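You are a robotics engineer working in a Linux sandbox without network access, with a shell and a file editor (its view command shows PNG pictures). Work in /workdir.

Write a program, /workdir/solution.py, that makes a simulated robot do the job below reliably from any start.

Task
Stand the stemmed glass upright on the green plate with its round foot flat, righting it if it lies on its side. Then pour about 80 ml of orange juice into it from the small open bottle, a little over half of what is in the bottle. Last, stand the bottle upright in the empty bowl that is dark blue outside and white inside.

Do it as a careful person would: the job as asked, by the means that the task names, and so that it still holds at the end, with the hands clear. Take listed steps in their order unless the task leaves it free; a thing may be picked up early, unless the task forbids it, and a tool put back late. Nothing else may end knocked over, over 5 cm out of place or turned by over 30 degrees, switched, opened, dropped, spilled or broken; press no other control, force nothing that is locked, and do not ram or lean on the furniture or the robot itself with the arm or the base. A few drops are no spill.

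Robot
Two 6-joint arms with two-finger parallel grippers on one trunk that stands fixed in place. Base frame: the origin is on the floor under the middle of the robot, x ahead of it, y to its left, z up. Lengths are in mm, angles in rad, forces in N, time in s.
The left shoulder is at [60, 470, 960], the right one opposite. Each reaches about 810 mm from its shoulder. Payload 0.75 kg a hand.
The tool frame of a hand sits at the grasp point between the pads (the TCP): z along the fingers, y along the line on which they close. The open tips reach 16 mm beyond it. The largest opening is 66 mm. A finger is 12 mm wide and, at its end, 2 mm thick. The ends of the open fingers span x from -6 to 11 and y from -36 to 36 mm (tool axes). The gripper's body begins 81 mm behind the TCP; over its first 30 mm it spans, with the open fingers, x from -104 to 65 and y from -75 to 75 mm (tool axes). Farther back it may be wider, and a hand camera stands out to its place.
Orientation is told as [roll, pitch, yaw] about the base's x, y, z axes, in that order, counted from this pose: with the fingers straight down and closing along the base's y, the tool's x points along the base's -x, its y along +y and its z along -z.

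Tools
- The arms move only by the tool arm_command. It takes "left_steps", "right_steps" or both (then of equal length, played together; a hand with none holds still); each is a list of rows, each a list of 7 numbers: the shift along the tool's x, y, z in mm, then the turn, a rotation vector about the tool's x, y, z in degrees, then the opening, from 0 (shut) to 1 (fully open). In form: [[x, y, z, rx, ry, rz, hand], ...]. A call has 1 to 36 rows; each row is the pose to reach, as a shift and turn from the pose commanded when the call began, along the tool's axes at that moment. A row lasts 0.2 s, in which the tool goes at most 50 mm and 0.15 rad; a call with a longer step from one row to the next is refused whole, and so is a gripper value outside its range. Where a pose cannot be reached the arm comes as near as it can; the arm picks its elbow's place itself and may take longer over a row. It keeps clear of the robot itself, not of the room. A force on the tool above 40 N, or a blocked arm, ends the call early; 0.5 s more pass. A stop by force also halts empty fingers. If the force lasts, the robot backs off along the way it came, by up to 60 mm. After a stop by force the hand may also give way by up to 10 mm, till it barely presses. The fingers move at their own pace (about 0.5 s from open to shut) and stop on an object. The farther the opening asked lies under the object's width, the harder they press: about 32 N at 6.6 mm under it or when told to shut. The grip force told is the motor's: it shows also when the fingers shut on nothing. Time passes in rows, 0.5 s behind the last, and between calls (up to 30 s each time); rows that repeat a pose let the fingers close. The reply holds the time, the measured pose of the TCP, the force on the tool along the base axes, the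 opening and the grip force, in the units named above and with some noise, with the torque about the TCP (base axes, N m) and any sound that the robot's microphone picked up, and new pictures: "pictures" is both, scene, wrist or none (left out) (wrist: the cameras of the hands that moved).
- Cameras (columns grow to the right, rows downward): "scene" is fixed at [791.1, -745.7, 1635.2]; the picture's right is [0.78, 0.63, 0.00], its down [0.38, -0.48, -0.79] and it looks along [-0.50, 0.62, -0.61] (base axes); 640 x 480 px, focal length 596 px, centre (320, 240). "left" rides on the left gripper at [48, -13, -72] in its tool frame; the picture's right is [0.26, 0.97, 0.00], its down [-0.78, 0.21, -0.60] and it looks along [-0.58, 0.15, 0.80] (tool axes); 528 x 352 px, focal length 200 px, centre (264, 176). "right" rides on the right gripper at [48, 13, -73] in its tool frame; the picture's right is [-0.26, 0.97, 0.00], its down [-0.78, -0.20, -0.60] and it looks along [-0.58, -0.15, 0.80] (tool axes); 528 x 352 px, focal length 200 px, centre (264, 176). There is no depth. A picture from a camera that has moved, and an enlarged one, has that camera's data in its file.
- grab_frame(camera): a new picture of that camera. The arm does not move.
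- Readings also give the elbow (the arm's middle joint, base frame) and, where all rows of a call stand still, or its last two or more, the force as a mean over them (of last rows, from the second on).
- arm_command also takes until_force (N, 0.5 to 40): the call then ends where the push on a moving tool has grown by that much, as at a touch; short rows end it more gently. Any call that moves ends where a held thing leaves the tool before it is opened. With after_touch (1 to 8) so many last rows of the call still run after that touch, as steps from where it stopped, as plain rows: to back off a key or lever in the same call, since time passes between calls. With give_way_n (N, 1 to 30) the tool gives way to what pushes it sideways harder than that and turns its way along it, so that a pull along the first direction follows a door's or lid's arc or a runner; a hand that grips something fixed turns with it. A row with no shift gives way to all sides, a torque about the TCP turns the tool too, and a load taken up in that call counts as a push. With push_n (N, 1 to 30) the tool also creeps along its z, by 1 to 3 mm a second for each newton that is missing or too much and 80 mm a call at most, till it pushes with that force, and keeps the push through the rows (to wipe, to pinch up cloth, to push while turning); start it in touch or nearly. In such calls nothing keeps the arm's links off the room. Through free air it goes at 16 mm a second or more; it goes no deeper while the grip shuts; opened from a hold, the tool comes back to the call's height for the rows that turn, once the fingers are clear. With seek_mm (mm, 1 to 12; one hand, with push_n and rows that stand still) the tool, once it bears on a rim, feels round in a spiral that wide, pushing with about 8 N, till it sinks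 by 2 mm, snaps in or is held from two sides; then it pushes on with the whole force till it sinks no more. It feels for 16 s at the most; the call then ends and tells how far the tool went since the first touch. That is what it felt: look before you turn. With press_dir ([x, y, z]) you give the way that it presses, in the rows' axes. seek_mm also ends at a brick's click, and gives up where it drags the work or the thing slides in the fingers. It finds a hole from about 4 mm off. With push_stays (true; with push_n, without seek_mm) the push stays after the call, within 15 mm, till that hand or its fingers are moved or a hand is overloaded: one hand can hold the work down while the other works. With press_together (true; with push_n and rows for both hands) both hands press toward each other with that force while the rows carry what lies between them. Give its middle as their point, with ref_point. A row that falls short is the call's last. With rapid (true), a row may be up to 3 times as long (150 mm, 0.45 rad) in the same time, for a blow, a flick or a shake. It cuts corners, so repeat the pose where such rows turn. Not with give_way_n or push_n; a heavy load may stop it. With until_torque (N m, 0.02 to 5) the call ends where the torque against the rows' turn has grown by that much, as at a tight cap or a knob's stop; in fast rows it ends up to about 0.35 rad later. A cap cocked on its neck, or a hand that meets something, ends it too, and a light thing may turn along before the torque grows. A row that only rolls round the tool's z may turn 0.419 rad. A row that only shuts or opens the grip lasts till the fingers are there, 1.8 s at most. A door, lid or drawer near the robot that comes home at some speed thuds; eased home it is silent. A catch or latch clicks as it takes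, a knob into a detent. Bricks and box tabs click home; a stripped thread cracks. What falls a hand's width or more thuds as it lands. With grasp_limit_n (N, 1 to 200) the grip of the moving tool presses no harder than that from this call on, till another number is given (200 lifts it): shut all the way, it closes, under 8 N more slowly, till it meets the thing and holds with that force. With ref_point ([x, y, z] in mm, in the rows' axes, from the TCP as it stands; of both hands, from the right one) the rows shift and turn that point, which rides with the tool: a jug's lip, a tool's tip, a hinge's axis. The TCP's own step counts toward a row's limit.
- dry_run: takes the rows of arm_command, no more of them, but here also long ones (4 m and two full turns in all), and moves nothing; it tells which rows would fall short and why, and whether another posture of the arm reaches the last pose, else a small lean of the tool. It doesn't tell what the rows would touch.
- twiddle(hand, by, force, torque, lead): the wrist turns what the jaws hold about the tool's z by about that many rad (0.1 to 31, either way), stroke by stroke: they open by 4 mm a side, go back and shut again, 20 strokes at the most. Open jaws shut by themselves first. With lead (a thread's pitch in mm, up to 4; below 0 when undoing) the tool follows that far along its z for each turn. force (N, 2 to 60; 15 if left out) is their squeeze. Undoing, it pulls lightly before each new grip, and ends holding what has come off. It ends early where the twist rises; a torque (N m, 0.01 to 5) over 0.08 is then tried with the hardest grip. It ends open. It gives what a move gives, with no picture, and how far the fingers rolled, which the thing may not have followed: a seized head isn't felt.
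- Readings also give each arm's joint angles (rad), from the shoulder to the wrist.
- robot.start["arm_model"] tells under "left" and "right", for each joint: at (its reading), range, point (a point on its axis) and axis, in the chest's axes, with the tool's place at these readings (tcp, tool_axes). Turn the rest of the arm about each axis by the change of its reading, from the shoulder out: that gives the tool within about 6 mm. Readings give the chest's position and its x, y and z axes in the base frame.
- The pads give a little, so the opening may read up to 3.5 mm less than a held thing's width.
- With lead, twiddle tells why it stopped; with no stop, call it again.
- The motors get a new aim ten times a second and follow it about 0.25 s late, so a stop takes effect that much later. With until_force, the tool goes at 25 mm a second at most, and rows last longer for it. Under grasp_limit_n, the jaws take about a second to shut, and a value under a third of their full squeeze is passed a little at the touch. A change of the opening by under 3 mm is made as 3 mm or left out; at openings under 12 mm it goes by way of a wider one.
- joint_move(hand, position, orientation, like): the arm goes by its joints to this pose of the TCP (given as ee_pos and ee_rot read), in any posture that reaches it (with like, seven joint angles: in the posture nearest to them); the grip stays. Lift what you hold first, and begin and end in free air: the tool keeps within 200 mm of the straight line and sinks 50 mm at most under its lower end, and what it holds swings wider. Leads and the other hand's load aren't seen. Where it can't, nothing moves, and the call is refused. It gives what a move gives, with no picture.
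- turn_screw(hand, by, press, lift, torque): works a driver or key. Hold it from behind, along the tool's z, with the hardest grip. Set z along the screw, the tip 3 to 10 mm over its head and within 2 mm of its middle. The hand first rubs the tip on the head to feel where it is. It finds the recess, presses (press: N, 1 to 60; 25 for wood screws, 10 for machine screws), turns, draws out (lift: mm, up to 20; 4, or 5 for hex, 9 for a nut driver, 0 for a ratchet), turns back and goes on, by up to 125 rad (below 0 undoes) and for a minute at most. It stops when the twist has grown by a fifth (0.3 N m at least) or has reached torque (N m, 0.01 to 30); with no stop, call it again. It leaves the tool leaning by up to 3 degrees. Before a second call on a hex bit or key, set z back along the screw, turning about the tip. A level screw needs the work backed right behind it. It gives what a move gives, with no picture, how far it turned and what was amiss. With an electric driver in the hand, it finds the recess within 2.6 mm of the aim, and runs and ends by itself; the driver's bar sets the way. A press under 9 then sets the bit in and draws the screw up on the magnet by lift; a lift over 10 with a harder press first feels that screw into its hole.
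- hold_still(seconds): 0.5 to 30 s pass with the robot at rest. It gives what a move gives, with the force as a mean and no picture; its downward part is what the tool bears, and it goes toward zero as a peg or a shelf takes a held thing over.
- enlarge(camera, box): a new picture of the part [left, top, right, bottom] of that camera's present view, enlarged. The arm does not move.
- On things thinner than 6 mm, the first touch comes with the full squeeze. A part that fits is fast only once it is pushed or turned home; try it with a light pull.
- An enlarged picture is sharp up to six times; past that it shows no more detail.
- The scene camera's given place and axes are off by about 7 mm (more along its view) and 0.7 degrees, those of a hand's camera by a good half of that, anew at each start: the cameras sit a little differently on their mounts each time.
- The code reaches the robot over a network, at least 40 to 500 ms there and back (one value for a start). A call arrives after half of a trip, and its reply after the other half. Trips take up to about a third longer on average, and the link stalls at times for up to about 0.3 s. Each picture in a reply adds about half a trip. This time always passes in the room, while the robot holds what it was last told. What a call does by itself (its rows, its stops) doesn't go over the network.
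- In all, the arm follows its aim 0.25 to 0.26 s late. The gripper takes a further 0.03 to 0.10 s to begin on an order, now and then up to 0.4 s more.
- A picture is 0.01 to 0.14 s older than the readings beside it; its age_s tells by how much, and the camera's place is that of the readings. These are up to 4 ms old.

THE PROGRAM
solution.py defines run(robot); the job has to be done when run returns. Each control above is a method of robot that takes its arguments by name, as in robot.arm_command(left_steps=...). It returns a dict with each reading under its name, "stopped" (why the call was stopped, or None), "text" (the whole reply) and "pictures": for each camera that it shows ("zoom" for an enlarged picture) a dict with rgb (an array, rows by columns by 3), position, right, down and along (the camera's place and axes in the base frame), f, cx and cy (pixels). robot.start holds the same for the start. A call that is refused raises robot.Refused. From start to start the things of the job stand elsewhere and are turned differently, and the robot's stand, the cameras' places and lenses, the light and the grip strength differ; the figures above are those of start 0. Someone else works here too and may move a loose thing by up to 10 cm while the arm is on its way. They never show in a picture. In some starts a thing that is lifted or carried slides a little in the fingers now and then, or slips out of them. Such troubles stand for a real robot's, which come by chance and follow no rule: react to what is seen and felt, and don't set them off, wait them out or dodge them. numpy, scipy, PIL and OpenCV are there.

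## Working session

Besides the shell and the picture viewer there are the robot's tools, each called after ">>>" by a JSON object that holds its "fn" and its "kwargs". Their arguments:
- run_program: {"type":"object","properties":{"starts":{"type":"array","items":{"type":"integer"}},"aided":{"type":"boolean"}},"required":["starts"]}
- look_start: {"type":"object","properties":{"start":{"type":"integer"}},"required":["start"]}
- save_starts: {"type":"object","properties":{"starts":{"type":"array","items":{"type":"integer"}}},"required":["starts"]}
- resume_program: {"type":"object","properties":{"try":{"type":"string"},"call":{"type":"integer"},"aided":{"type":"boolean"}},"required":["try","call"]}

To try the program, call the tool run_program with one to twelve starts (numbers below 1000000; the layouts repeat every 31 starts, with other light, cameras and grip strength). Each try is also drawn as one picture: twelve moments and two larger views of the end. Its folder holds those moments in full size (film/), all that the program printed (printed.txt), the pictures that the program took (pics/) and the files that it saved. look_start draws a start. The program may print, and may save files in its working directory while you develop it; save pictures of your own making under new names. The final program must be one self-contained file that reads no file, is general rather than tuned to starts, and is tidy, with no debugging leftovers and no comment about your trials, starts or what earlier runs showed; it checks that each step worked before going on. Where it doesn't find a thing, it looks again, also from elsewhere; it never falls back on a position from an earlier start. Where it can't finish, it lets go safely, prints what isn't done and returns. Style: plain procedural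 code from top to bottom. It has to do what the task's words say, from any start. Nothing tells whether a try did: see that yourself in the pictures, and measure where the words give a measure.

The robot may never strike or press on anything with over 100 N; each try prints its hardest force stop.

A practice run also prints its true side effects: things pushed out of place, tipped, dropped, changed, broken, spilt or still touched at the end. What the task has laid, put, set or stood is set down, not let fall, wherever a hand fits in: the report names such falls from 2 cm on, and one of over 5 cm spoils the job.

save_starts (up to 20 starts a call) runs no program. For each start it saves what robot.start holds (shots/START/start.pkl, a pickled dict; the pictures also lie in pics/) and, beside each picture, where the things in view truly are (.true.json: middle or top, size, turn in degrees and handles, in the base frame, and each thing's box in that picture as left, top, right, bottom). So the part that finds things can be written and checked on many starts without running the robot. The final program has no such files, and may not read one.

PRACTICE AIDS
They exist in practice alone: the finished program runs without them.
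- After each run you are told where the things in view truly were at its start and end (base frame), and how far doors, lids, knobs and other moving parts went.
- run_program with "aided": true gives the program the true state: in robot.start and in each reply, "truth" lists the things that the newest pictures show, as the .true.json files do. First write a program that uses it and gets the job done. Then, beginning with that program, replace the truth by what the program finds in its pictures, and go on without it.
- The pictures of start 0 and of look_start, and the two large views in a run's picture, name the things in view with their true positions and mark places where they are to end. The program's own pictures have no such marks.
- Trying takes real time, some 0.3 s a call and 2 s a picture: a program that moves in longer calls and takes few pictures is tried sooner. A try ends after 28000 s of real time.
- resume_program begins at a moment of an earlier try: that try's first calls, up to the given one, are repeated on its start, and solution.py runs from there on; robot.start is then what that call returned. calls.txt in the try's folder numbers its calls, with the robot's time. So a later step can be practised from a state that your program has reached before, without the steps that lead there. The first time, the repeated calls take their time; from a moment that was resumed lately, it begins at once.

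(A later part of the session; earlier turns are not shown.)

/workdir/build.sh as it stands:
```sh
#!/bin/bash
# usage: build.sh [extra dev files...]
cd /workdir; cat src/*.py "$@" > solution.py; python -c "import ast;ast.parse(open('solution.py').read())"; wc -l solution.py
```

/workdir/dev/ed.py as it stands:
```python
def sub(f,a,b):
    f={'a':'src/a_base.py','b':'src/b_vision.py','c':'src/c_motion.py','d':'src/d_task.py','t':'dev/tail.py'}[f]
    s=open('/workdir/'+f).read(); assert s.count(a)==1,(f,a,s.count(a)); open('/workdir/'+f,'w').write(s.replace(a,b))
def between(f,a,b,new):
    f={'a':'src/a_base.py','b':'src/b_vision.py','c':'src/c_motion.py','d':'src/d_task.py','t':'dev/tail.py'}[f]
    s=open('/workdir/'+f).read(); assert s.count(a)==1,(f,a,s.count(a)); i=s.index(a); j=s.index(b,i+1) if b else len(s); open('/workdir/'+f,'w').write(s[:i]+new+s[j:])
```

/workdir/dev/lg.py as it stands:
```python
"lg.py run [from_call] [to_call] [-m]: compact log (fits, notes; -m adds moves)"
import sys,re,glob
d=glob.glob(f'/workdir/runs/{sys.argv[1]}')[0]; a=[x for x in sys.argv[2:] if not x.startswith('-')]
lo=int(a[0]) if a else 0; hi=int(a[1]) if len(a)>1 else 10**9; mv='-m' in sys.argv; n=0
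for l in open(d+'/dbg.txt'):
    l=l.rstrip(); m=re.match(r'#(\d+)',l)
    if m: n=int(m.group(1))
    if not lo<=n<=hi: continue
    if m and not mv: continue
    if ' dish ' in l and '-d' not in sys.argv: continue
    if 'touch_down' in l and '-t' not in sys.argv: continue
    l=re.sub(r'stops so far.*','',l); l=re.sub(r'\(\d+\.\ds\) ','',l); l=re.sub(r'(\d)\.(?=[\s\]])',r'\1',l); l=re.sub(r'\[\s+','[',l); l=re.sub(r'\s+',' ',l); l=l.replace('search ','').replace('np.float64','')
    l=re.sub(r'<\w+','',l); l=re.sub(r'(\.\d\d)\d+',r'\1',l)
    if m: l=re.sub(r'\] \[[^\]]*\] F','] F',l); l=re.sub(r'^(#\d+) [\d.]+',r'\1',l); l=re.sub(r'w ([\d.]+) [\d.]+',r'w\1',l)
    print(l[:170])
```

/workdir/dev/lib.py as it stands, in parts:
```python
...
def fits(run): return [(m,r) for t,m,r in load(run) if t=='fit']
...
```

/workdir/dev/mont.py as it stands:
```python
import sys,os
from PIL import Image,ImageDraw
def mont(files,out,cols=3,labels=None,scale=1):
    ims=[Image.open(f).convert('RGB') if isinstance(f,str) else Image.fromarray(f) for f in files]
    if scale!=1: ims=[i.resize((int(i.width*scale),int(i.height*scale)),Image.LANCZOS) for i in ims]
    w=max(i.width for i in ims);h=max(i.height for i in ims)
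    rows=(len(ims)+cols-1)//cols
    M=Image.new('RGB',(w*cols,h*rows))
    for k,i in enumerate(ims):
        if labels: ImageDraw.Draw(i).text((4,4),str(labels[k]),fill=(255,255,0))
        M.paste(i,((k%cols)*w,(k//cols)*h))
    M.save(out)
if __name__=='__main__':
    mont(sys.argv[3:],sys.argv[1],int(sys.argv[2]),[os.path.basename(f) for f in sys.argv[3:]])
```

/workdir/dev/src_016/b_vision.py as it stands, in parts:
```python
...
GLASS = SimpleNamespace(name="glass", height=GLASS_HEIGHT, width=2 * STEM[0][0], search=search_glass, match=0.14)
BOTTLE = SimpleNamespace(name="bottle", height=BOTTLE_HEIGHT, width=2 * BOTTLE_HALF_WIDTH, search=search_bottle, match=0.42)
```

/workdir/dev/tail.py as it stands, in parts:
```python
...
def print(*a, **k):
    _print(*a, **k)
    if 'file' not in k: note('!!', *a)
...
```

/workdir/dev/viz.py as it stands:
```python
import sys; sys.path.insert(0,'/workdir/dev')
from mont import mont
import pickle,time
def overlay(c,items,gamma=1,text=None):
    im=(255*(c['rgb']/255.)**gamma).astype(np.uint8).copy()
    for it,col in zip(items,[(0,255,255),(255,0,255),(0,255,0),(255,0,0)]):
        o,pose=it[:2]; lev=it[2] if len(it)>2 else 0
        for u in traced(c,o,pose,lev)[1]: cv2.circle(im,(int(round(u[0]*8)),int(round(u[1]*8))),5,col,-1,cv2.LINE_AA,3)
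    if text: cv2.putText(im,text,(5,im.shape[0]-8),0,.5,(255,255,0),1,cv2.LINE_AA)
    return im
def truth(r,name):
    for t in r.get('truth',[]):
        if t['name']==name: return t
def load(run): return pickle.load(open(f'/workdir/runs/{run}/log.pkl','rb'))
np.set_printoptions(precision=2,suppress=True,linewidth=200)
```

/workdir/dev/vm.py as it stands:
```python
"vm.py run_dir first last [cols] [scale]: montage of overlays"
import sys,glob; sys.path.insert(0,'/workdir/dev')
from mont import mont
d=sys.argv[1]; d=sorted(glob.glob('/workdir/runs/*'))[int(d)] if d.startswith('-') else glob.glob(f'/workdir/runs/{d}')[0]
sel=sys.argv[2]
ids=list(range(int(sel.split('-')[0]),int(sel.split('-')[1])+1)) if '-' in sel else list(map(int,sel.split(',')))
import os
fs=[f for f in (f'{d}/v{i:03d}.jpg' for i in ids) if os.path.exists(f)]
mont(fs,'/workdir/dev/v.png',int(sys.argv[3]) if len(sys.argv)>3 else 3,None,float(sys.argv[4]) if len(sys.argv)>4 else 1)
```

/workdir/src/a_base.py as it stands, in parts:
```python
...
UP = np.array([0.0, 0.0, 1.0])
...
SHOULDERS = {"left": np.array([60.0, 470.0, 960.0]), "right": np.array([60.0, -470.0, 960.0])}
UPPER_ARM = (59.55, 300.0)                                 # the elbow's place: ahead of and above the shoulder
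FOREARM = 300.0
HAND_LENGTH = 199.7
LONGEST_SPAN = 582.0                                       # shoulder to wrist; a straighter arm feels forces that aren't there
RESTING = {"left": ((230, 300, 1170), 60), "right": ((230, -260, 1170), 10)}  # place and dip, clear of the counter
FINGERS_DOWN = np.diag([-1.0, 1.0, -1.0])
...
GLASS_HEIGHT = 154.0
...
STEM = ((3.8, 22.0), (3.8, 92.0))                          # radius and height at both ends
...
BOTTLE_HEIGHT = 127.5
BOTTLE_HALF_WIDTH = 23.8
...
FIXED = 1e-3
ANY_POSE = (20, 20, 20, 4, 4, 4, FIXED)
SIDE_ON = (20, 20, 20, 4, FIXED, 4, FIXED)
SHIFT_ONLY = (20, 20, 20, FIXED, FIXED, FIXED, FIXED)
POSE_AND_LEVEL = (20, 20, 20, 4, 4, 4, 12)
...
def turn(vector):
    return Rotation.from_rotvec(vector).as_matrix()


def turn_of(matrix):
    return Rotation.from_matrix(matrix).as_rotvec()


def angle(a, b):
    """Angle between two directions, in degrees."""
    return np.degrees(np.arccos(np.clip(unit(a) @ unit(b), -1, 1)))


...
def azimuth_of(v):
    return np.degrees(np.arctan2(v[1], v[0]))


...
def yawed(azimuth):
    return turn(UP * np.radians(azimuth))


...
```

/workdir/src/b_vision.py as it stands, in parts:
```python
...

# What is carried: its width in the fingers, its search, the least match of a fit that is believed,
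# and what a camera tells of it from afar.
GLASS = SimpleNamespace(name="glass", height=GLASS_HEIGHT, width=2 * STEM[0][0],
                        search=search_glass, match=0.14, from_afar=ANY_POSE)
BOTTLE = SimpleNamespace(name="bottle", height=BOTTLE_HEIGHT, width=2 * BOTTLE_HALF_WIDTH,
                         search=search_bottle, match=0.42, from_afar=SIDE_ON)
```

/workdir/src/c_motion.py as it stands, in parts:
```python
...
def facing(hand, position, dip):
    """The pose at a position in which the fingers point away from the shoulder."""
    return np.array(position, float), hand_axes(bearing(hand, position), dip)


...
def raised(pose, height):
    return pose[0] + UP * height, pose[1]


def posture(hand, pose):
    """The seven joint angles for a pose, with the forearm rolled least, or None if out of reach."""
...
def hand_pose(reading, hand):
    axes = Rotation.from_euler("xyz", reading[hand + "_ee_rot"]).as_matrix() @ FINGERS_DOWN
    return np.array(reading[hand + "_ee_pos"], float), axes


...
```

View /workdir/dev/v1.png

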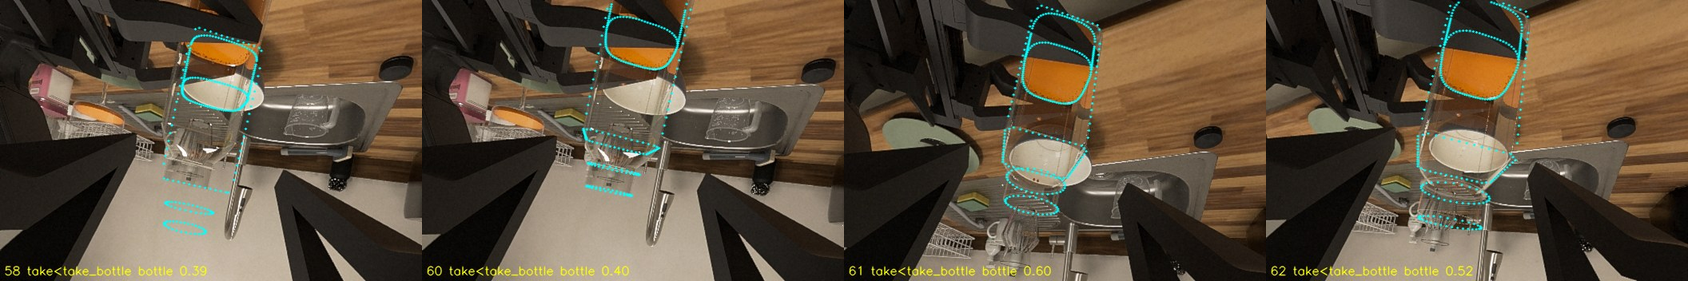

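View /workdir/dev/v.png

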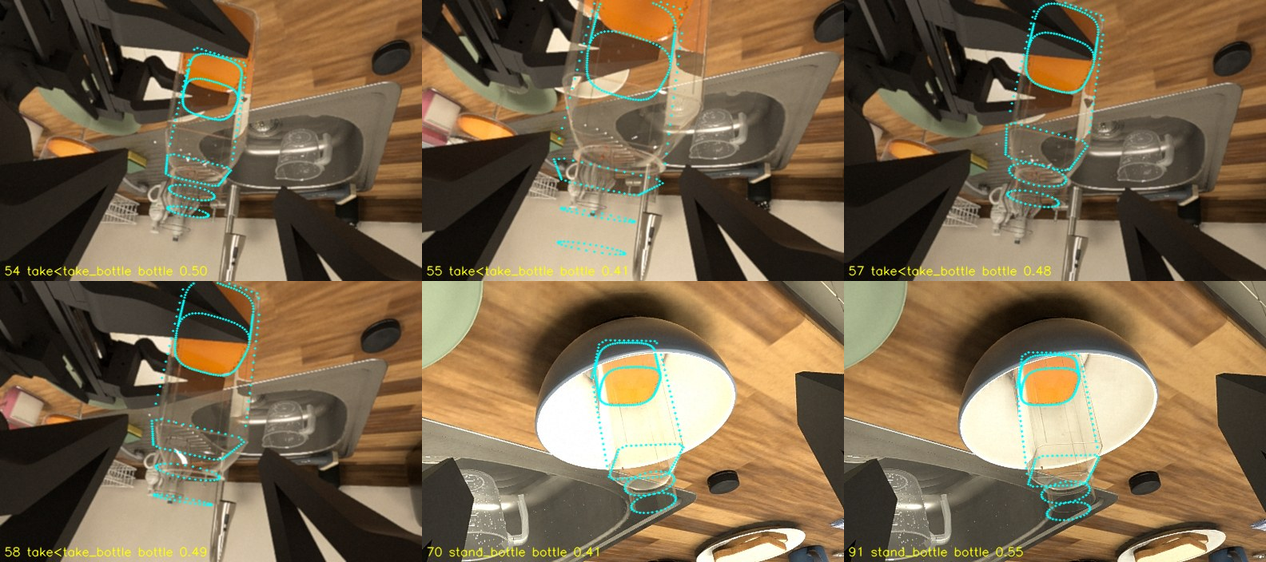

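```bash
cd /workdir && cat > dev/t20.py <<'E'
exec(open('/workdir/dev/lib.py').read())
import os
np.set_printoptions(precision=1,suppress=True,linewidth=200)
for d in sorted(glob.glob('/workdir/runs/02[0-3]_*')):
    run=os.path.basename(d)
    try: F=fits(run)
    except Exception as e: print(run,e); continue
    seen=False; prior=None
    for m,r in F:
        if m['who'].startswith('measure_juice'): seen=True
        if seen and m['who'].startswith('take<take_bottle'):
            g=m['args'][0][0][0]; n=np.abs(m['args'][1]).max()
            if n>30: prior=g; print(run,'prior',g[0])
            ax=yawed(azimuth_of(prior[0]-m['picture']['position']))
            print('   v',m['v'],(r['pose'][0]-prior[0])@ax,'m %.2f'%r['match'],'cam dip %.0f'%(angle(m['picture']['along'],UP)-90), 'lev %.0f'%r['level'])
        if m['who'].startswith('steer') and prior is not None: break
E
python dev/t20.py
```

```text
020_start1 [Errno 2] No such file or directory: '/workdir/runs/020_start1/log.pkl'
021_start1 prior [ 331.7  101.9 1033.8]
   v 55 [0.9 6.7 0.2] m 0.52 cam dip 19 lev 27
   v 56 [-1.3  6.2 -1.6] m 0.52 cam dip 19 lev 27
021_start2 prior [ 329.4  100.3 1042.4]
   v 43 [-3.4 -0.3 -4.6] m 0.59 cam dip 18 lev 71
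   v 44 [-1.7 -0.  -4.6] m 0.60 cam dip 18 lev 71
021_start4 prior [ 329.5  102.4 1043.2]
   v 67 [5.4 7.4 0. ] m 0.55 cam dip 18 lev 25
   v 68 [ 5.4  7.2 -3.4] m 0.47 cam dip 18 lev 25
022_start11 prior [ 328.2  102.3 1039.7]
   v 58 [-10.7   0.7  -2. ] m 0.59 cam dip 13 lev 29
   v 59 [-7.5  2.2 -4.7] m 0.51 cam dip 13 lev 29
022_start2 prior [ 330.3  102.6 1042.7]
   v 65 [-0.6 10.9 19.6] m 0.74 cam dip 18 lev 27
   v 66 [ 0.8 10.4 18.3] m 0.74 cam dip 18 lev 27
022_start25 prior [ 330.7   99.9 1034.5]
   v 127 [-3.   1.4 -6.2] m 0.41 cam dip 18 lev 38
022_start4 prior [ 330.2  102.1 1042.7]
   v 52 [ 1.4  6.3 -0.1] m 0.69 cam dip 17 lev 29
   v 53 [-1.1  5.3 -0.9] m 0.58 cam dip 17 lev 29
023_start13 prior [ 329.4  102.6 1041.1]
   v 54 [36.1 -0.6 -3.1] m 0.50 cam dip 15 lev 27
   v 55 [25.6 -4.3 14.6] m 0.41 cam dip 14 lev 27
023_start13 prior [ 328.5  103.7 1040.6]
   v 57 [-1.3 -1.  -2.9] m 0.48 cam dip 15 lev 27
   v 58 [-1.3 -1.6 -4.2] m 0.49 cam dip 15 lev 27
023_start2 prior [ 329.1  102.  1042.1]
   v 52 [ -0.   -0.4 -11.5] m 0.60 cam dip 12 lev 28
   v 53 [ -0.4  -0.2 -10.9] m 0.58 cam dip 12 lev 28
023_start25 prior [ 330.7  101.5 1034. ]
   v 52 [-0.7 -1.5 -6.5] m 0.54 cam dip 12 lev 27
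   v 53 [ 0.1  0.6 -6.8] m 0.52 cam dip 12 lev 27
023_start3 prior [ 329.5  100.5 1033. ]
   v 58 [ 8.  -0.2 29.4] m 0.39 cam dip -3 lev 29
023_start3 prior [ 329.3  100.  1034.6]
   v 60 [-2.1 -4.3 -2.1] m 0.40 cam dip -2 lev 29
023_start3 prior [ 330.    99.5 1029.5]
   v 61 [ 2.5 -0.4  1.2] m 0.60 cam dip 19 lev 29
   v 62 [-0.9  0.2  3.3] m 0.52 cam dip 19 lev 29
```

```bash
cd /workdir && python dev/lg.py 023_start3 -m -t | sed -n '/SHUT v8/,/v27 seek/p' | cut -c1-150; python dev/vm.py 023_start3 9,11,13,18,23,24 3 0.8
```

```text
 SHUT v8 coupe glass [522.0, -370.0, 951.0] tilt 82 plate [551.0, -269.0, 910.0] tilt 0 bowl [556.0, -11.0, 934.0] tilt 0
#22 lift r at [523.8 -380.7 1075.1] err [1.4 0.7 -19.2] F [-8 -2 -12] w6.7 q4,5 -0.16 1.56
#23 stand_glass r at [552.4 -285 1075.8] err [-1.7 -1.8 -10.2] F [-20 -8 -11] w6.7 q4,5 0.00 1.42
#24 stand_glass r at [557.2 -282.9 1030.7] err [3.1 0.3 -25.3] F [16 4 -4] w7.0 q4,5 0.00 -0.24
 v9 stand_glass glass [559.5 -315.3 960.9] tilt 22.5 az -23 yaw 23.9 level 0.0 m 0.20 off [27 -50 -10]
#27 settle r at [552.8 -283.9 1044.9] err [1.2 -0.3 -11.1] F [5 1 2] w7.0 q4,5 -0.01 -0.46
 HELD glass tcp in thing [-1.4 -0 65.5] dip 1.4 lean 9.6
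 v11 steer glass [562.3 -309.2 975.5] tilt 16.5 az -45 yaw 22.2 level 0.0 m 0.26 off [24 -47 -7]
#31 settle r at [537.8 -242.2 1008.8] err [-0.6 -1 -4.1] F [2 -0 6] w7.0 q4,5 0.02 -0.53
#32 settle r at [537.2 -239.9 1000.8] err [-2.7 0.7 -4.7] F [-5 -1 3] w7.0 q4,5 -0.01 -0.52
#33 settle r at [538.1 -242.1 997.8] err [-4 0.2 -8.4] F [-13 -5 0] w7.0 q4,5 0.00 -0.51
#34 settle r at [539.7 -243.4 998.9] err [-3.6 -1.6 -10.9] F [-11 -7 2] w7.0 q4,5 0.02 -0.52
 v13 steer glass [548.6 -275.5 926.8] tilt 11.9 az 76 yaw 26.3 level 0.0 m 0.13 off [11 -26 -9]
!! While standing the glass on the plate: the glass is not where it was.
#39 withdraw l at [387.3 -22.8 1144.8] err [-0.5 0.1 -8.2] F [-14 19 -14] w65.9 q4,5 0.00 1.15
#40 glide_in_reach l at [361.3 16.8 1207.2] err [6.6 -10.1 -26.5] F [6 -8 -1] w65.9 q4,5 0.00 1.37
#41 rest l at [231.8 296.4 1167.9] err [1.8 -3.6 -2.1] F [5 -8 8] w65.9 q4,5 -0.01 1.42
#42 glide_in_reach r at [547.7 -238.6 1117.8] err [4.4 3.2 -32.2] F [2 2 -12] w7.0 q4,5 -0.01 -0.06
#43 rest r at [232.8 -257.6 1165.5] err [2.8 2.4 -4.5] F [7 7 4] w6.7 q4,5 0.01 0.30
#45 watch l at [387.9 -20.7 1134.2] err [0.2 2.1 -10.8] F [-12 19 -11] w65.9 q4,5 0.00 1.13
#48 stand_glass r at [549.7 -282.8 1043.9] err [-4.3 0.6 -12.1] F [-13 -5 -1] w6.7 q4,5 -0.01 -0.24
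 v16 stand_glass glass [541.3 -294.8 977.6] tilt 15.5 az -16 yaw 21.0 level 0.0 m 0.23 off [7 -23 -4]
#51 settle r at [555.8 -283.8 1036.5] err [-1 0.1 -5.3] F [2 2 6] w6.7 q4,5 -0.01 -0.47
 HELD glass tcp in thing [-1.4 -0 65.5] dip 4.2 lean 6.8
 v18 steer glass [552.4 -291.2 972.5] tilt 6.8 az -12 yaw 20.6 level 0.0 m 0.18 off [4 -15 2]
#55 settle r at [557.4 -272.9 1003.2] err [-0.4 -1.6 -5.2] F [3 -0 6] w6.7 q4,5 0.00 -0.54
#56 settle r at [556.8 -271.2 1002.5] err [-0.2 -1.6 -5.3] F [1 -1 5] w6.7 q4,5 0.01 -0.54
 v20 steer glass [553.8 -282.6 938.5] tilt 6.5 az 20 yaw 21.8 level 0.0 m 0.27 off [4 -15 2]
#60 settle r at [556.5 -269.7 983.8] err [-0.9 0.2 -5.1] F [2 2 5] w6.7 q4,5 -0.01 -0.60
#61 settle r at [556.2 -271.5 979.8] err [-1.7 0 -8.4] F [-1 -1 1] w6.7 q4,5 0.00 -0.58
 v22 steer glass [550.2 -280.5 916.6] tilt 7.9 az 31 yaw 22.0 level 0.0 m 0.25 off [1 -10 2]
#65 settle r at [558.2 -275.3 981.9] err [-2.9 0.3 -9.7] F [-9 -3 2] w6.7 q4,5 -0.01 -0.59
 ABOVE v23 coupe glass [560.0, -268.0, 993.0] tilt 7 plate [551.0, -269.0, 910.0] tilt 0 bowl [556.0, -11.0, 934.0] tilt 0
#67 touch_down r at [559 -275 980.1] err [-2.1 0.6 -8.5] F [-6 -2 4] w6.7 q4,5 -0.01 -0.60
#68 touch_down r at [559.3 -274.8 978.9] err [-1.8 0.8 -6.7] F [-4 -1 5] w6.7 q4,5 -0.01 -0.61
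#69 touch_down r at [559.9 -274.9 977.1] err [-1.2 0.7 -5.5] F [1 1 5] w6.7 q4,5 -0.01 -0.63
#70 touch_down r at [560 -275 975.7] err [-1.1 0.6 -3.9] F [2 2 6] w6.7 q4,5 -0.01 -0.64
#71 touch_down r at [559.8 -275.2 975.3] err [-1.3 0.4 -1.3] F [2 3 8] w6.7 q4,5 -0.01 -0.65
#72 touch_down r at [560.2 -275.1 974.9] err [-0.9 0.5 1.3] F [-1 -1 8] w6.7 q4,5 -0.01 -0.66
#73 touch_down r at [560.6 -275 974.6] err [-0.5 0.6 4 ] F [-4 -0 11] w6.7 q4,5 -0.01 -0.67
#74 touch_down r at [561.1 -275 971.7] err [0 0.6 4.1] F [-4 -1 9] w6.7 q4,5 -0.01 -0.68
#75 touch_down r at [561.4 -275 971.7] err [0.3 0.6 7.1] F [0 -0 11] w6.7 q4,5 -0.01 -0.69
#76 touch_down r at [561.8 -274.7 971.6] err [0.7 0.9 10 ] F [-6 -3 14] w6.7 q4,5 -0.01 -0.71
 DOWN v24 coupe glass [561.0, -269.0, 983.0] tilt 0 plate [551.0, -269.0, 910.0] tilt 0 bowl [556.0, -11.0, 934.0] tilt 0
 touch -2.3 aim [-0.7 -0.9 -10 ]
#78 stand_in r at [558.7 -276.1 971.6] err [4.9 2.3 14.7] F [16 8 11] w6.7 q4,5 -0.01 -0.74
#79 withdraw r at [554.9 -277.9 957.7] err [1.1 0.5 -7.2] F [11 4 -0] w65.9 q4,5 -0.01 -0.70
#80 glide_in_reach r at [444.2 -321.1 993.3] err [0.5 0 -10.6] F [12 6 -9] w65.9 q4,5 -0.01 -0.67
#81 rest r at [231.9 -258.1 1159 ] err [1.9 1.9 -11 ] F [4 3 -8] w65.9 q4,5 -0.04 0.30
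 v26 glass_on_plate glass [522.6 -300 906.9] tilt 0.2 az -101 yaw 89.9 level 0.0 m 0.31 off [4 -16 1]
#85 rest l at [232.7 296.3 1167.7] err [2.7 -3.7 -2.3] F [7 -5 8] w65.9 q4,5 0.00 1.42
 v27 seek_bottle bottle [538.8 199.2 903.2] tilt 0.2 az -137 yaw 7.0 level 70.2 m 0.70 off [8 -4 3]
```

View /workdir/dev/v.png

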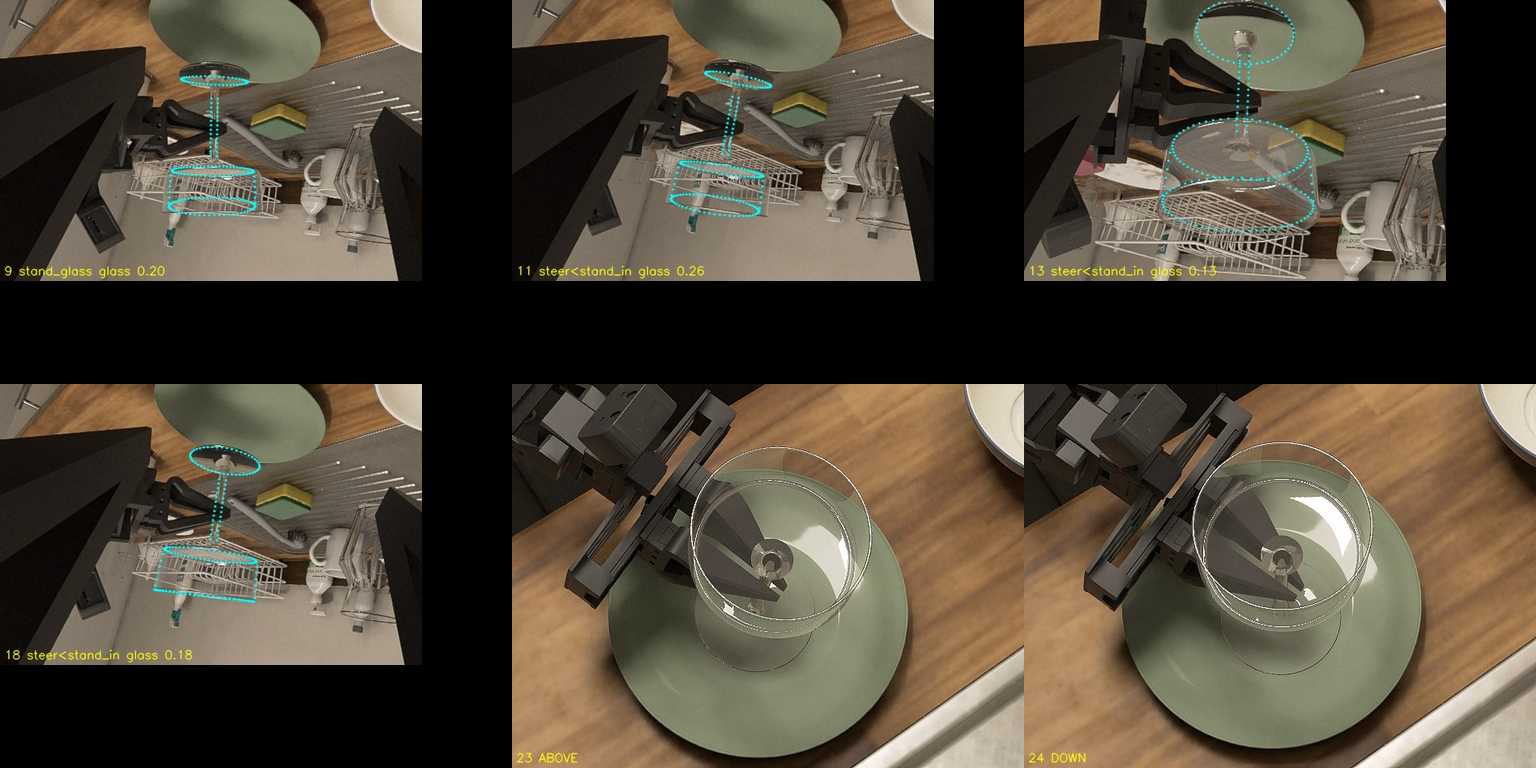

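```bash
cd /workdir && grep -A1 -B1 REFUSED runs/01[5-9]*/dbg.txt runs/02*/dbg.txt | sed 's/runs\///; s/dbg.txt//' | cut -c1-140 | head -50; grep -h " withdraw" runs/02[123]*/dbg.txt | cut -c1-110 | head -40
```

```text
016_start2/-#255 401.9 recover r at [ 386.8   83.2 1070.1] err [ 54.  -17.6 -79.9] [-3.3  9.  -5.4] F [ -1.   2. -11.] w 47.4 28.1 q4,5 0.70
016_start2/:REFUSED joint_move it found no way there; nothing moved
016_start2/-#256 406.3 rest<recover r at [ 264.7 -249.2 1134.8] err [ 34.7  10.8 -35.2] [-0.3  6.8 -5.4] F [6. 8. 4.] w 47.4 28.5 q4,5 3.05 
--
016_start2/-#277 438.6 recover r at [ 334.3  103.8 1123.6] err [  1.5   3.  -26.4] [-2.6  0.9 -0.3] F [ 0.  2. -9.] w 47.1 28.2 q4,5 0.83 -0
016_start2/:REFUSED joint_move it found no way there; nothing moved
016_start2/-#278 443.4 rest<recover r at [ 227.5 -259.2 1170.7] err [-2.5  0.8  0.7] [0.  0.1 0.1] F [5. 6. 1.] w 47.1 28.0 q4,5 3.05 -0.30 
--
022_start25/-#347 492.4 rest<put_back l at [ 231.2  298.4 1165.5] err [ 1.2 -1.6 -4.5] [ 0.9  0.7 -0. ] F [ 1. -5.  6.] w 65.9 0.0 q4,5 -0.0
022_start25/:REFUSED joint_move it found no way there; nothing moved
022_start25/-#348 497.6 hand_back<put_back r at [ 358.    97.9 1085.6] err [ -1.8  -1.2 -14.8] [-1.2  0.8 -0.1] F [ -9. -15.  -2.] w 47.5 31
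--
023_start13/-#175 321.7 glide_in_reach<recover r at [ 305.5  126.3 1114.1] err [  1.1   6.3 -35.9] [-3.3  1.1  0. ] F [ -1.   0. -10.] w 47.
023_start13/:REFUSED joint_move it found no way there; nothing moved
023_start13/-#176 326.9 rest<recover r at [ 240.4 -264.3 1166.4] err [10.4 -4.3 -3.6] [ 0.3  1.  -3.8] F [-16.  11.  -2.] w 47.2 32.4 q4,5 2
--
023_start3/-#199 343.0 glide_in_reach<recover r at [ 341.7  112.6 1110.5] err [  1.6   6.4 -39.5] [-3.6  1.6  0.4] F [ -1.   1. -10.] w 47.4
023_start3/:REFUSED joint_move it found no way there; nothing moved
023_start3/-#200 347.8 rest<recover r at [ 229.5 -258.  1164.5] err [-0.5  2.  -5.5] [-0.6  0.5 -0. ] F [5. 7. 2.] w 47.4 24.1 q4,5 3.07 -0.
--
023_start3/-#213 371.7 glide_in_reach<recover r at [ 343.   113.2 1111. ] err [  3.3   7.2 -39. ] [-3.4  1.5 -0.3] F [ -0.   1. -10.] w 47.4
023_start3/:REFUSED joint_move it found no way there; nothing moved
023_start3/-#214 376.5 rest<recover r at [ 230.  -256.5 1164.3] err [ 0.   3.5 -5.7] [-0.6  0.6  0.1] F [6. 8. 4.] w 47.4 24.1 q4,5 3.08 -0.
#47 64.0 withdraw<stand_in r at [ 453.8 -190.6  962.4] err [ -0.8  -0.6 -12.1] [-0.9  1.3  0.1] F [ 2.  2. -6.
#48 67.1 withdraw<stand_in r at [ 361.6 -257.5 1009.8] err [ 2.6  0.3 -8.8] [-0.6  1.2  0.1] F [13.  6. -6.] w
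#90 122.0 withdraw<hand_over l at [ 332.1   98.2 1120.5] err [  2.1  -1.8 -17. ] [1.9 1.  0.1] F [-0.  3. -9.]
#91 125.2 withdraw<hand_over l at [ 275.1  142.1 1231.7] err [  4.7  -6.2 -16.1] [2.  1.3 0.4] F [ 2. -1. -8.]
#163 269.9 withdraw<hand_back r at [ 341.6  110.3 1053.4] err [  1.6   0.9 -24.1] [-2.3  1.1  0.1] F [-2. -5. 
#164 272.9 withdraw<hand_back r at [ 268.4   19.2 1060.6] err [  1.6   3.9 -21.4] [-2.3  1.   0.1] F [ 6. 15. 
#191 304.0 withdraw<stand_in l at [451.1  76.7 997.9] err [ -2.    1.8 -10.5] [ 0.9  0.7 -0.2] F [-10.   8.  -
#192 307.2 withdraw<stand_in l at [ 399.   127.  1096.2] err [  1.7  -4.  -20.4] [ 1.8  1.8 -0.2] F [ 5. -6. -
#53 74.8 withdraw<stand_in r at [ 565.4 -202.2  967.9] err [ -1.6  -1.  -12.8] [-0.6  1.2  0.3] F [-2.  0. -3.
#54 77.9 withdraw<stand_in r at [ 467.3 -256.1 1014.8] err [  3.1  -0.4 -13.6] [-0.6  1.7 -0. ] F [13.  5. -7.
#107 148.4 withdraw<recover r at [ 329.    44.5 1072.6] err [  2.1   2.3 -28.2] [-2.5  1.3 -0.1] F [  2.   4. 
#108 151.5 withdraw<recover r at [ 250.3  -43.5 1092.1] err [  1.6   4.8 -16.6] [-1.8  0.9  0.1] F [ 5. 14. -4
#128 179.0 withdraw<hand_over l at [ 330.3   99.7 1127.8] err [ -0.2   0.1 -10.1] [1.2 0.7 0.2] F [-3.  8. -8.
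#129 182.2 withdraw<hand_over l at [ 277.5  137.1 1234.7] err [  3.5  -8.3 -16.7] [2.3 1.2 0.2] F [  1.  -0. -
#138 195.4 withdraw<recover l at [ 353.4   80.3 1196.8] err [ 1.1 -0.  -6.2] [0.6 0.6 0.1] F [-11.  16. -15.] 
#139 198.1 withdraw<recover l at [ 322.   120.8 1285.6] err [ 0.6 -0.8 -4.6] [0.4 0.6 0.1] F [-12.  14. -24.] 
#150 215.7 withdraw<recover l at [ 353.3   82.7 1196. ] err [ 0.7 -0.1 -7. ] [0.7 0.5 0.2] F [-10.  14. -15.] 
#151 218.3 withdraw<recover l at [ 322.4  123.4 1286.7] err [ 0.9 -0.6 -3.5] [0.7 0.4 0.1] F [-12.  15. -24.] 
#171 246.8 withdraw<hand_back r at [ 363.6   83.5 1071.3] err [  2.5   0.  -21.1] [-1.8  1.  -0.3] F [-4. -7. 
#172 249.8 withdraw<hand_back r at [ 287.1   -4.3 1078.9] err [  2.7   3.8 -20.5] [-2.1  1.  -0.1] F [ 7. 14. 
#190 271.5 withdraw<put_back l at [457.3 272.2 972.4] err [-3.4  0.6 -8.3] [ 0.5  1.1 -0.1] F [-4.  0. -2.] w 
#191 274.8 withdraw<put_back l at [ 418.4  326.3 1079.7] err [  0.1  -1.  -16.5] [ 0.4  2.4 -0.1] F [ 2. -1. -
#48 67.8 withdraw<stand_in r at [ 502.3 -175.2  962.3] err [ -1.1   0.4 -12.5] [-1.   1.3  0.3] F [ 2.  3. -4.
#49 70.8 withdraw<stand_in r at [ 408.6 -238.2 1012.5] err [  1.9   1.7 -10.5] [-1.   1.3  0.3] F [12. 10. -5.
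#88 124.5 withdraw<hand_over l at [ 329.   102.3 1126.8] err [ 0.1  1.4 -8.5] [0.8 0.7 0.3] F [-6. 12. -9.] w 
#89 127.8 withdraw<hand_over l at [ 275.1  140.4 1228.2] err [  4.2  -7.5 -19.1] [2.3 1.3 0.3] F [  1.  -1. -1
#198 313.8 withdraw<hand_back r at [ 323.4  118.1 1075.2] err [  1.1   1.5 -23.4] [-2.3  0.7  0.1] F [ -4. -10
#199 316.9 withdraw<hand_back r at [ 250.9   28.3 1091.8] err [  3.1   5.7 -20.4] [-2.3  0.7  0.1] F [ 6. 17. 
#231 354.3 withdraw<stand_in l at [522.2 109.7 979.9] err [ -1.6   2.2 -11.2] [0.9 1.2 0.1] F [-11.   9.  -3.]
#232 357.5 withdraw<stand_in l at [ 469.5  150.8 1081.4] err [  4.8  -2.9 -21.3] [1.6 2.  0.1] F [13. -9.  1.]
#50 67.6 withdraw<stand_in r at [ 462.7 -296.5  954.5] err [ -1.8  -0.5 -12.4] [-0.9  1.6  0.2] F [ 3.  1. -8.
#51 70.8 withdraw<stand_in r at [ 359.4 -340.  1012.4] err [ 0.7  1.5 -6. ] [-0.6  1.   0.3] F [13.  8. -5.] w
#91 125.6 withdraw<hand_over l at [ 330.4  100.2 1127.4] err [ 0.7 -0.1 -9.5] [ 0.7  0.5 -0. ] F [-5.  8. -9.]
#92 128.9 withdraw<hand_over l at [ 275.4  140.  1232.7] err [  3.5  -7.  -16.4] [2.  1.3 0.2] F [  2.   1. -1
#176 298.8 withdraw<hand_back r at [ 320.8  119.4 1056. ] err [  1.1   0.8 -24.9] [-2.2  1.1 -0.3] F [-2. -6. 
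#177 301.8 withdraw<hand_back r at [ 250.8   26.8 1068.4] err [  2.6   4.1 -21.2] [-2.3  0.9 -0.2] F [ 5. 14. 
#210 339.1 withdraw<stand_in l at [513.8  15.6 985. ] err [ -1.    2.2 -13.1] [1.  0.9 0.3] F [-12.  13.  -5.]
#211 342.4 withdraw<stand_in l at [ 459.3   70.8 1078.5] err [  4.7  -3.  -22.1] [1.6 1.6 0.3] F [ 14. -12.   
#44 63.9 withdraw<stand_in r at [ 569.6 -206.3  965.4] err [ -1.1  -2.  -13.4] [-0.9  1.3 -0. ] F [-0.  0. -3.
#45 67.1 withdraw<stand_in r at [ 469.  -257.3 1011. ] err [  1.9   0.9 -13.6] [-0.7  1.5 -0.2] F [13.  5. -7.
```

```bash
cd /workdir && cat > dev/t21.py <<'E'
exec(open('/workdir/dev/lib.py').read())
np.set_printoptions(precision=2,suppress=True,linewidth=200)
def fk(hand,q):
    m=-1. if hand=='left' else 1.
    R=turn(UP*m*q[0])@turn([0,q[1],0]); p=SHOULDERS[hand]+R@[UPPER_ARM[0],0,UPPER_ARM[1]]
    R=turn(UP*m*q[0])@turn([0,q[1]+q[3]-np.pi/2,0]); p=p+R@[FOREARM,0,0]
    R=R@turn([m*q[4],0,0])@turn([0,q[5],0])@turn([m*q[6],0,0])
    return p+R@[HAND_LENGTH,0,0], R
L=[x for x in load('023_start13') if x[0]!='fit']
q0=np.array(L[175][2]['right_joint angles']); print(L[175][0],q0,L[175][2]['right_ee_pos'],fk('right',q0)[0])
q1=posture('right',facing('right',*RESTING['right'])); print(q1)
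for s in np.linspace(0,1,9):
    p,R=fk('right',q0+(q1-q0)*s); print(p.round(), R[:,0], R[:,2])
E
python dev/t21.py; grep -n "joint_move" runs/023_start13/calls.txt | head -30 | cut -c1-200
```

```text
glide_in_reach<recover [ 1.28  0.39  0.    1.51  0.88 -0.45 -0.83] [305.5, 126.3, 1114.1] [ 305.46  125.92 1114.22]
[ 0.89 -1.02  0.    2.47 -0.    0.3   0.  ]
[ 305.  126. 1114.] [ 0.59  0.81 -0.02] [0.   0.03 1.  ]
[ 305.   85. 1159.] [ 0.55  0.83 -0.01] [0.01 0.   1.  ]
[ 300.   38. 1194.] [ 0.52  0.85 -0.  ] [ 0.02 -0.01  1.  ]
[ 292.  -12. 1216.] [ 0.5   0.87 -0.01] [ 0.03 -0.    1.  ]
[ 280.  -64. 1227.] [ 0.49  0.87 -0.03] [0.03 0.02 1.  ]
[ 267. -116. 1227.] [ 0.5   0.86 -0.06] [0.05 0.04 1.  ]
[ 254. -167. 1216.] [ 0.53  0.84 -0.1 ] [0.06 0.07 1.  ]
[ 241. -215. 1197.] [ 0.57  0.81 -0.14] [0.08 0.11 0.99]
[ 230. -260. 1170.] [ 0.62  0.77 -0.17] [0.11 0.13 0.98]
2:2 2.8 s joint_move
6:6 10.8 s joint_move
21:21 36.5 s joint_move
46:46 69.7 s joint_move
50:50 76.7 s joint_move
53:53 79.8 s joint_move
68:68 103.6 s joint_move
69:69 105.7 s joint_move
90:90 135.1 s joint_move
91:91 137.3 s joint_move
92:92 139.4 s joint_move
156:156 290.8 s joint_move
159:159 295.9 s joint_move
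162:162 299.6 s joint_move
174:174 320.0 s joint_move
178:178 332.0 s joint_move
181:181 335.7 s joint_move
194:194 356.8 s joint_move
195:195 358.5 s joint_move
196:196 360.4 s joint_move
222:222 394.7 s joint_move
229:229 407.5 s joint_move
232:232 414.9 s joint_move
237:237 420.5 s joint_move
256:256 448.3 s joint_move
257:257 450.2 s joint_move
290:290 493.5 s joint_move
294:294 499.7 s joint_move
```

```bash
cd /workdir && cat > dev/tail_test.py <<'E'
np.set_printoptions(precision=2, suppress=True, linewidth=220)
def run(robot):
    r = robot.start
    def jm(pose, like=True):
        angles = Rotation.from_matrix(pose[1] @ FINGERS_DOWN).as_euler("xyz")
        try:
            r = robot.joint_move(hand='right', position=pose[0].tolist(), orientation=angles.tolist(), like=posture('right', pose).tolist())
            print('ok', pose[0], r['right_joint angles'], r['time']); return True
        except robot.Refused as e:
            print('refused', pose[0], posture('right', pose), e); return False
    a = hand_pose(r, 'right'); a = raised(a, 36); b = facing('right', *RESTING['right'])
    jm(b)
    h = ((a[0] + b[0]) / 2, turn(turn_of(b[1] @ a[1].T) / 2) @ a[1])
    jm(h); jm(b); jm(a); jm(h); jm(a)
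    jm(facing('right', (260, -230, 1170), 10)); jm(a)
    jm(facing('right', (230, -260, 1170), 2)); jm(a)
    jm(facing('right', (230, -260, 1130), 10)); jm(a)
E
./build.sh dev/tail_test.py; sed -n 172,177p runs/023_start13/calls.txt
```

```text
1235 solution.py
172 315.0 s arm_command
173 318.3 s arm_command
174 320.0 s joint_move
175 321.7 s arm_command
176 326.9 s arm_command
177 327.1 s enlarge
```

>>> {"fn": "resume_program", "kwargs": {"try": "023_start13", "call": 175}}

```text
start 13: the program ran to its end; ended at 332 s after 12 calls; force stops 0; side effects: bottle is still touched; picture: runs/024_start13/film.png
truly, at the start (base frame, mm): coupe glass middle [429.0, -367.0, 952.0], turned -114.0 degrees; side plate middle [442.0, -256.0, 910.0], turned 21.0 degrees; juice bottle middle [366.0, 193.0, 964.0], turned 140.0 degrees; cereal bowl middle [410.0, -39.0, 934.0], turned -179.0 degrees; lid middle [430.0, -530.0, 1007.0], turned -90.0 degrees; tea tin middle [430.0, -530.0, 956.0], turned -90.0 degrees; tea towel middle [433.0, 770.0, 903.0], its own corners [[319.0, 603.0, 901.0], [324.0, 605.0, 903.0], [323.0, 612.0, 904.0], [323.0, 616.0, 906.0]], 27% lying open; slice of bread middle [666.0, 507.0, 926.0]; slice of bread middle [664.0, 510.0, 913.0]; bread plate middle [665.0, 510.0, 910.0], turned -90.0 degrees
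truly, at the end (base frame, mm): coupe glass middle [444.0, -259.0, 983.0], turned -159.0 degrees; side plate middle [442.0, -256.0, 910.0], turned 21.0 degrees; juice bottle middle [324.0, 119.0, 1160.0], turned 144.0 degrees; cereal bowl middle [410.0, -39.0, 934.0], turned -179.0 degrees
truly, parts that move: spray rocker turns from 12 (shut) to 0 (open) degrees: 0 at the start, 0 to 0 on the way, 0 at the end; pause button slides from 3 (shut) to 0 (open) mm: -0 at the start, -0 to -0 on the way, -0 at the end; spray head slides from 0 (shut) to 150 (open) mm: -0 at the start, -0 to -0 on the way, -0 at the end
refused [ 230. -260. 1170.] [ 0.89 -1.02  0.    2.47 -0.    0.3   0.  ] it found no way there; nothing moved
ok [ 267.75  -66.8  1160.05] [1.234, -0.255, 0.0, 2.143, 1.052, -0.367, -0.995] 323.6
refused [ 230. -260. 1170.] [ 0.89 -1.02  0.    2.47 -0.    0.3   0.  ] it found no way there; nothing moved
ok [ 305.5  126.4 1150.1] [1.285, 0.363, 0.0, 1.447, 1.1, -0.387, -1.065] 325.4
ok [ 267.75  -66.8  1160.05] [1.232, -0.255, 0.0, 2.142, 1.061, -0.361, -1.0] 327.1
ok [ 305.5  126.4 1150.1] [1.285, 0.363, 0.0, 1.45, 1.093, -0.389, -1.059] 328.8
refused [ 260. -230. 1170.] [ 0.88 -0.84  0.    2.41  0.    0.18 -0.  ] it found no way there; nothing moved
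ok [ 305.5  126.4 1150.1] [1.285, 0.365, 0.0, 1.447, 1.094, -0.389, -1.061] 329.9
refused [ 230. -260. 1170.] [ 0.89 -1.04  0.    2.57 -0.    0.08  0.  ] it found no way there; nothing moved
ok [ 305.5  126.4 1150.1] [1.285, 0.365, 0.0, 1.447, 1.094, -0.391, -1.061] 331.0
refused [ 230. -260. 1130.] [ 0.89 -1.03  0.    2.6  -0.    0.17  0.  ] it found no way there; nothing moved
ok [ 305.5  126.4 1150.1] [1.285, 0.365, 0.0, 1.445, 1.094, -0.391, -1.061] 332.0
```

```bash
cd /workdir && python - <<'E'
s=open('dev/tail_test.py').read()
s=s[:s.index("    jm(b)\n")]+'''    for p, d in (((270, -240, 1150), 2), ((250, -260, 1150), 0), ((240, -270, 1130), 0), ((290, -230, 1160), 2), ((230, -260, 1170), -8)):
        jm(facing('right', p, d)); jm(a)
'''
open('dev/tail_test.py','w').write(s)
E
./build.sh dev/tail_test.py
```

```text
1231 solution.py
```

>>> {"fn": "resume_program", "kwargs": {"try": "023_start13", "call": 175}}

```text
start 13: the program ran to its end; ended at 347 s after 10 calls; force stops 0; side effects: bottle is still touched; picture: runs/025_start13/film.png
truly, at the start (base frame, mm): coupe glass middle [429.0, -367.0, 952.0], turned -114.0 degrees; side plate middle [442.0, -256.0, 910.0], turned 21.0 degrees; juice bottle middle [366.0, 193.0, 964.0], turned 140.0 degrees; cereal bowl middle [410.0, -39.0, 934.0], turned -179.0 degrees; lid middle [430.0, -530.0, 1007.0], turned -90.0 degrees; tea tin middle [430.0, -530.0, 956.0], turned -90.0 degrees; tea towel middle [433.0, 770.0, 903.0], its own corners [[319.0, 603.0, 901.0], [324.0, 605.0, 903.0], [323.0, 612.0, 904.0], [323.0, 616.0, 906.0]], 27% lying open; slice of bread middle [666.0, 507.0, 926.0]; slice of bread middle [664.0, 510.0, 913.0]; bread plate middle [665.0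, 510.0, 910.0], turned -90.0 degrees
truly, at the end (base frame, mm): coupe glass middle [444.0, -259.0, 983.0], turned -159.0 degrees; side plate middle [442.0, -256.0, 910.0], turned 21.0 degrees; juice bottle middle [321.0, 121.0, 1166.0], turned 145.0 degrees; cereal bowl middle [410.0, -39.0, 934.0], turned -179.0 degrees; bottle cap middle [520.0, 240.0, 908.0], turned -90.0 degrees
ok [ 270. -240. 1150.] [0.838, -0.827, 0.0, 2.569, 0.044, -0.11, -0.044] 324.0
ok [ 305.5  126.4 1150.1] [1.285, 0.363, 0.0, 1.45, 1.077, -0.389, -1.042] 326.5
ok [ 250. -260. 1150.] [0.852, -0.963, 0.0, 2.639, 0.211, -0.084, -0.204] 329.2
ok [ 305.5  126.4 1150.1] [1.281, 0.363, 0.0, 1.452, 1.063, -0.382, -1.035] 331.9
ok [ 240. -270. 1130.] [0.857, -1.03, 0.0, 2.719, 0.213, -0.098, -0.206] 334.5
ok [ 305.5  126.4 1150.1] [1.283, 0.363, 0.0, 1.452, 1.063, -0.391, -1.033] 337.2
ok [ 290. -230. 1160.] [0.812, -0.737, 0.0, 2.499, 0.03, -0.133, -0.028] 339.7
ok [ 305.5  126.4 1150.1] [1.285, 0.363, 0.0, 1.45, 1.082, -0.394, -1.049] 342.1
ok [ 230. -260. 1170.] [0.89, -1.019, 0.0, 2.681, 0.002, -0.211, 0.002] 344.7
ok [ 305.5  126.4 1150.1] [1.283, 0.365, 0.0, 1.45, 1.056, -0.391, -1.023] 347.2
```

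```bash
cd /workdir && python - <<'E'
exec(open('/workdir/dev/ed.py').read())
sub('a','"right": ((230, -260, 1170), 10)}','"right": ((230, -260, 1170), -8)}')
sub('a','SHIFT_ONLY = (20, 20, 20, FIXED, FIXED, FIXED, FIXED)','SHIFT_ONLY = (6, 10, 6, FIXED, FIXED, FIXED, FIXED)')
between('b','# What is carried:','BOTTLE = SimpleNamespace','''# What is carried: its width in the fingers, its search, the least match of a fit that is believed,
# what a camera tells of it from afar and from near by, and how far off it may be as a hand sets out to take it.
GLASS = SimpleNamespace(name="glass", height=GLASS_HEIGHT, width=2 * STEM[0][0], search=search_glass,
                        match=0.14, from_afar=ANY_POSE, from_near=ANY_POSE, doubt=36)
''')
s=open('src/b_vision.py').read()
s=s[:s.index('BOTTLE = SimpleNamespace')]+'''BOTTLE = SimpleNamespace(name="bottle", height=BOTTLE_HEIGHT, width=2 * BOTTLE_HALF_WIDTH, search=search_bottle,
                         match=0.45, from_afar=SIDE_ON, from_near=ANY_POSE, doubt=36)

# The bottle once it has been poured from, where a finger or the bowl's rim hides much of the juice.
HALF_HIDDEN = SimpleNamespace(**dict(vars(BOTTLE), match=0.3, from_near=SHIFT_ONLY, doubt=14))
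'''
open('src/b_vision.py','w').write(s)
print(s[-1200:])
E
```

```text
   if contrast > 0.2 and match > 0.45 and contrast * match ** 3 > most:
                best, most = pose, contrast * match ** 3
    return best


# The dishes: their colour inside, radius and height of the rim, height of the floor.
PLATE = SimpleNamespace(name="plate", colour=greenness, rim=(100.0, 19.0), floor=6.0)
BOWL = SimpleNamespace(name="bowl", colour=whiteness, rim=(75.0, 67.0), floor=8.0)

# What is carried: its width in the fingers, its search, the least match of a fit that is believed,
# what a camera tells of it from afar and from near by, and how far off it may be as a hand sets out to take it.
GLASS = SimpleNamespace(name="glass", height=GLASS_HEIGHT, width=2 * STEM[0][0], search=search_glass,
                        match=0.14, from_afar=ANY_POSE, from_near=ANY_POSE, doubt=36)
BOTTLE = SimpleNamespace(name="bottle", height=BOTTLE_HEIGHT, width=2 * BOTTLE_HALF_WIDTH, search=search_bottle,
                         match=0.45, from_afar=SIDE_ON, from_near=ANY_POSE, doubt=36)

# The bottle once it has been poured from, where a finger or the bowl's rim hides much of the juice.
HALF_HIDDEN = SimpleNamespace(**dict(vars(BOTTLE), match=0.3, from_near=SHIFT_ONLY, doubt=14))
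```

```bash
cd /workdir && cat dev/ed.py
```

```text
def sub(f,a,b):
    f={'a':'src/a_base.py','b':'src/b_vision.py','c':'src/c_motion.py','d':'src/d_task.py','t':'dev/tail.py'}[f]
    s=open('/workdir/'+f).read(); assert s.count(a)==1,(f,a,s.count(a)); open('/workdir/'+f,'w').write(s.replace(a,b))
def between(f,a,b,new):
    f={'a':'src/a_base.py','b':'src/b_vision.py','c':'src/c_motion.py','d':'src/d_task.py','t':'dev/tail.py'}[f]
    s=open('/workdir/'+f).read(); assert s.count(a)==1,(f,a,s.count(a)); i=s.index(a); j=s.index(b,i+1) if b else len(s); open('/workdir/'+f,'w').write(s[:i]+new+s[j:])
```

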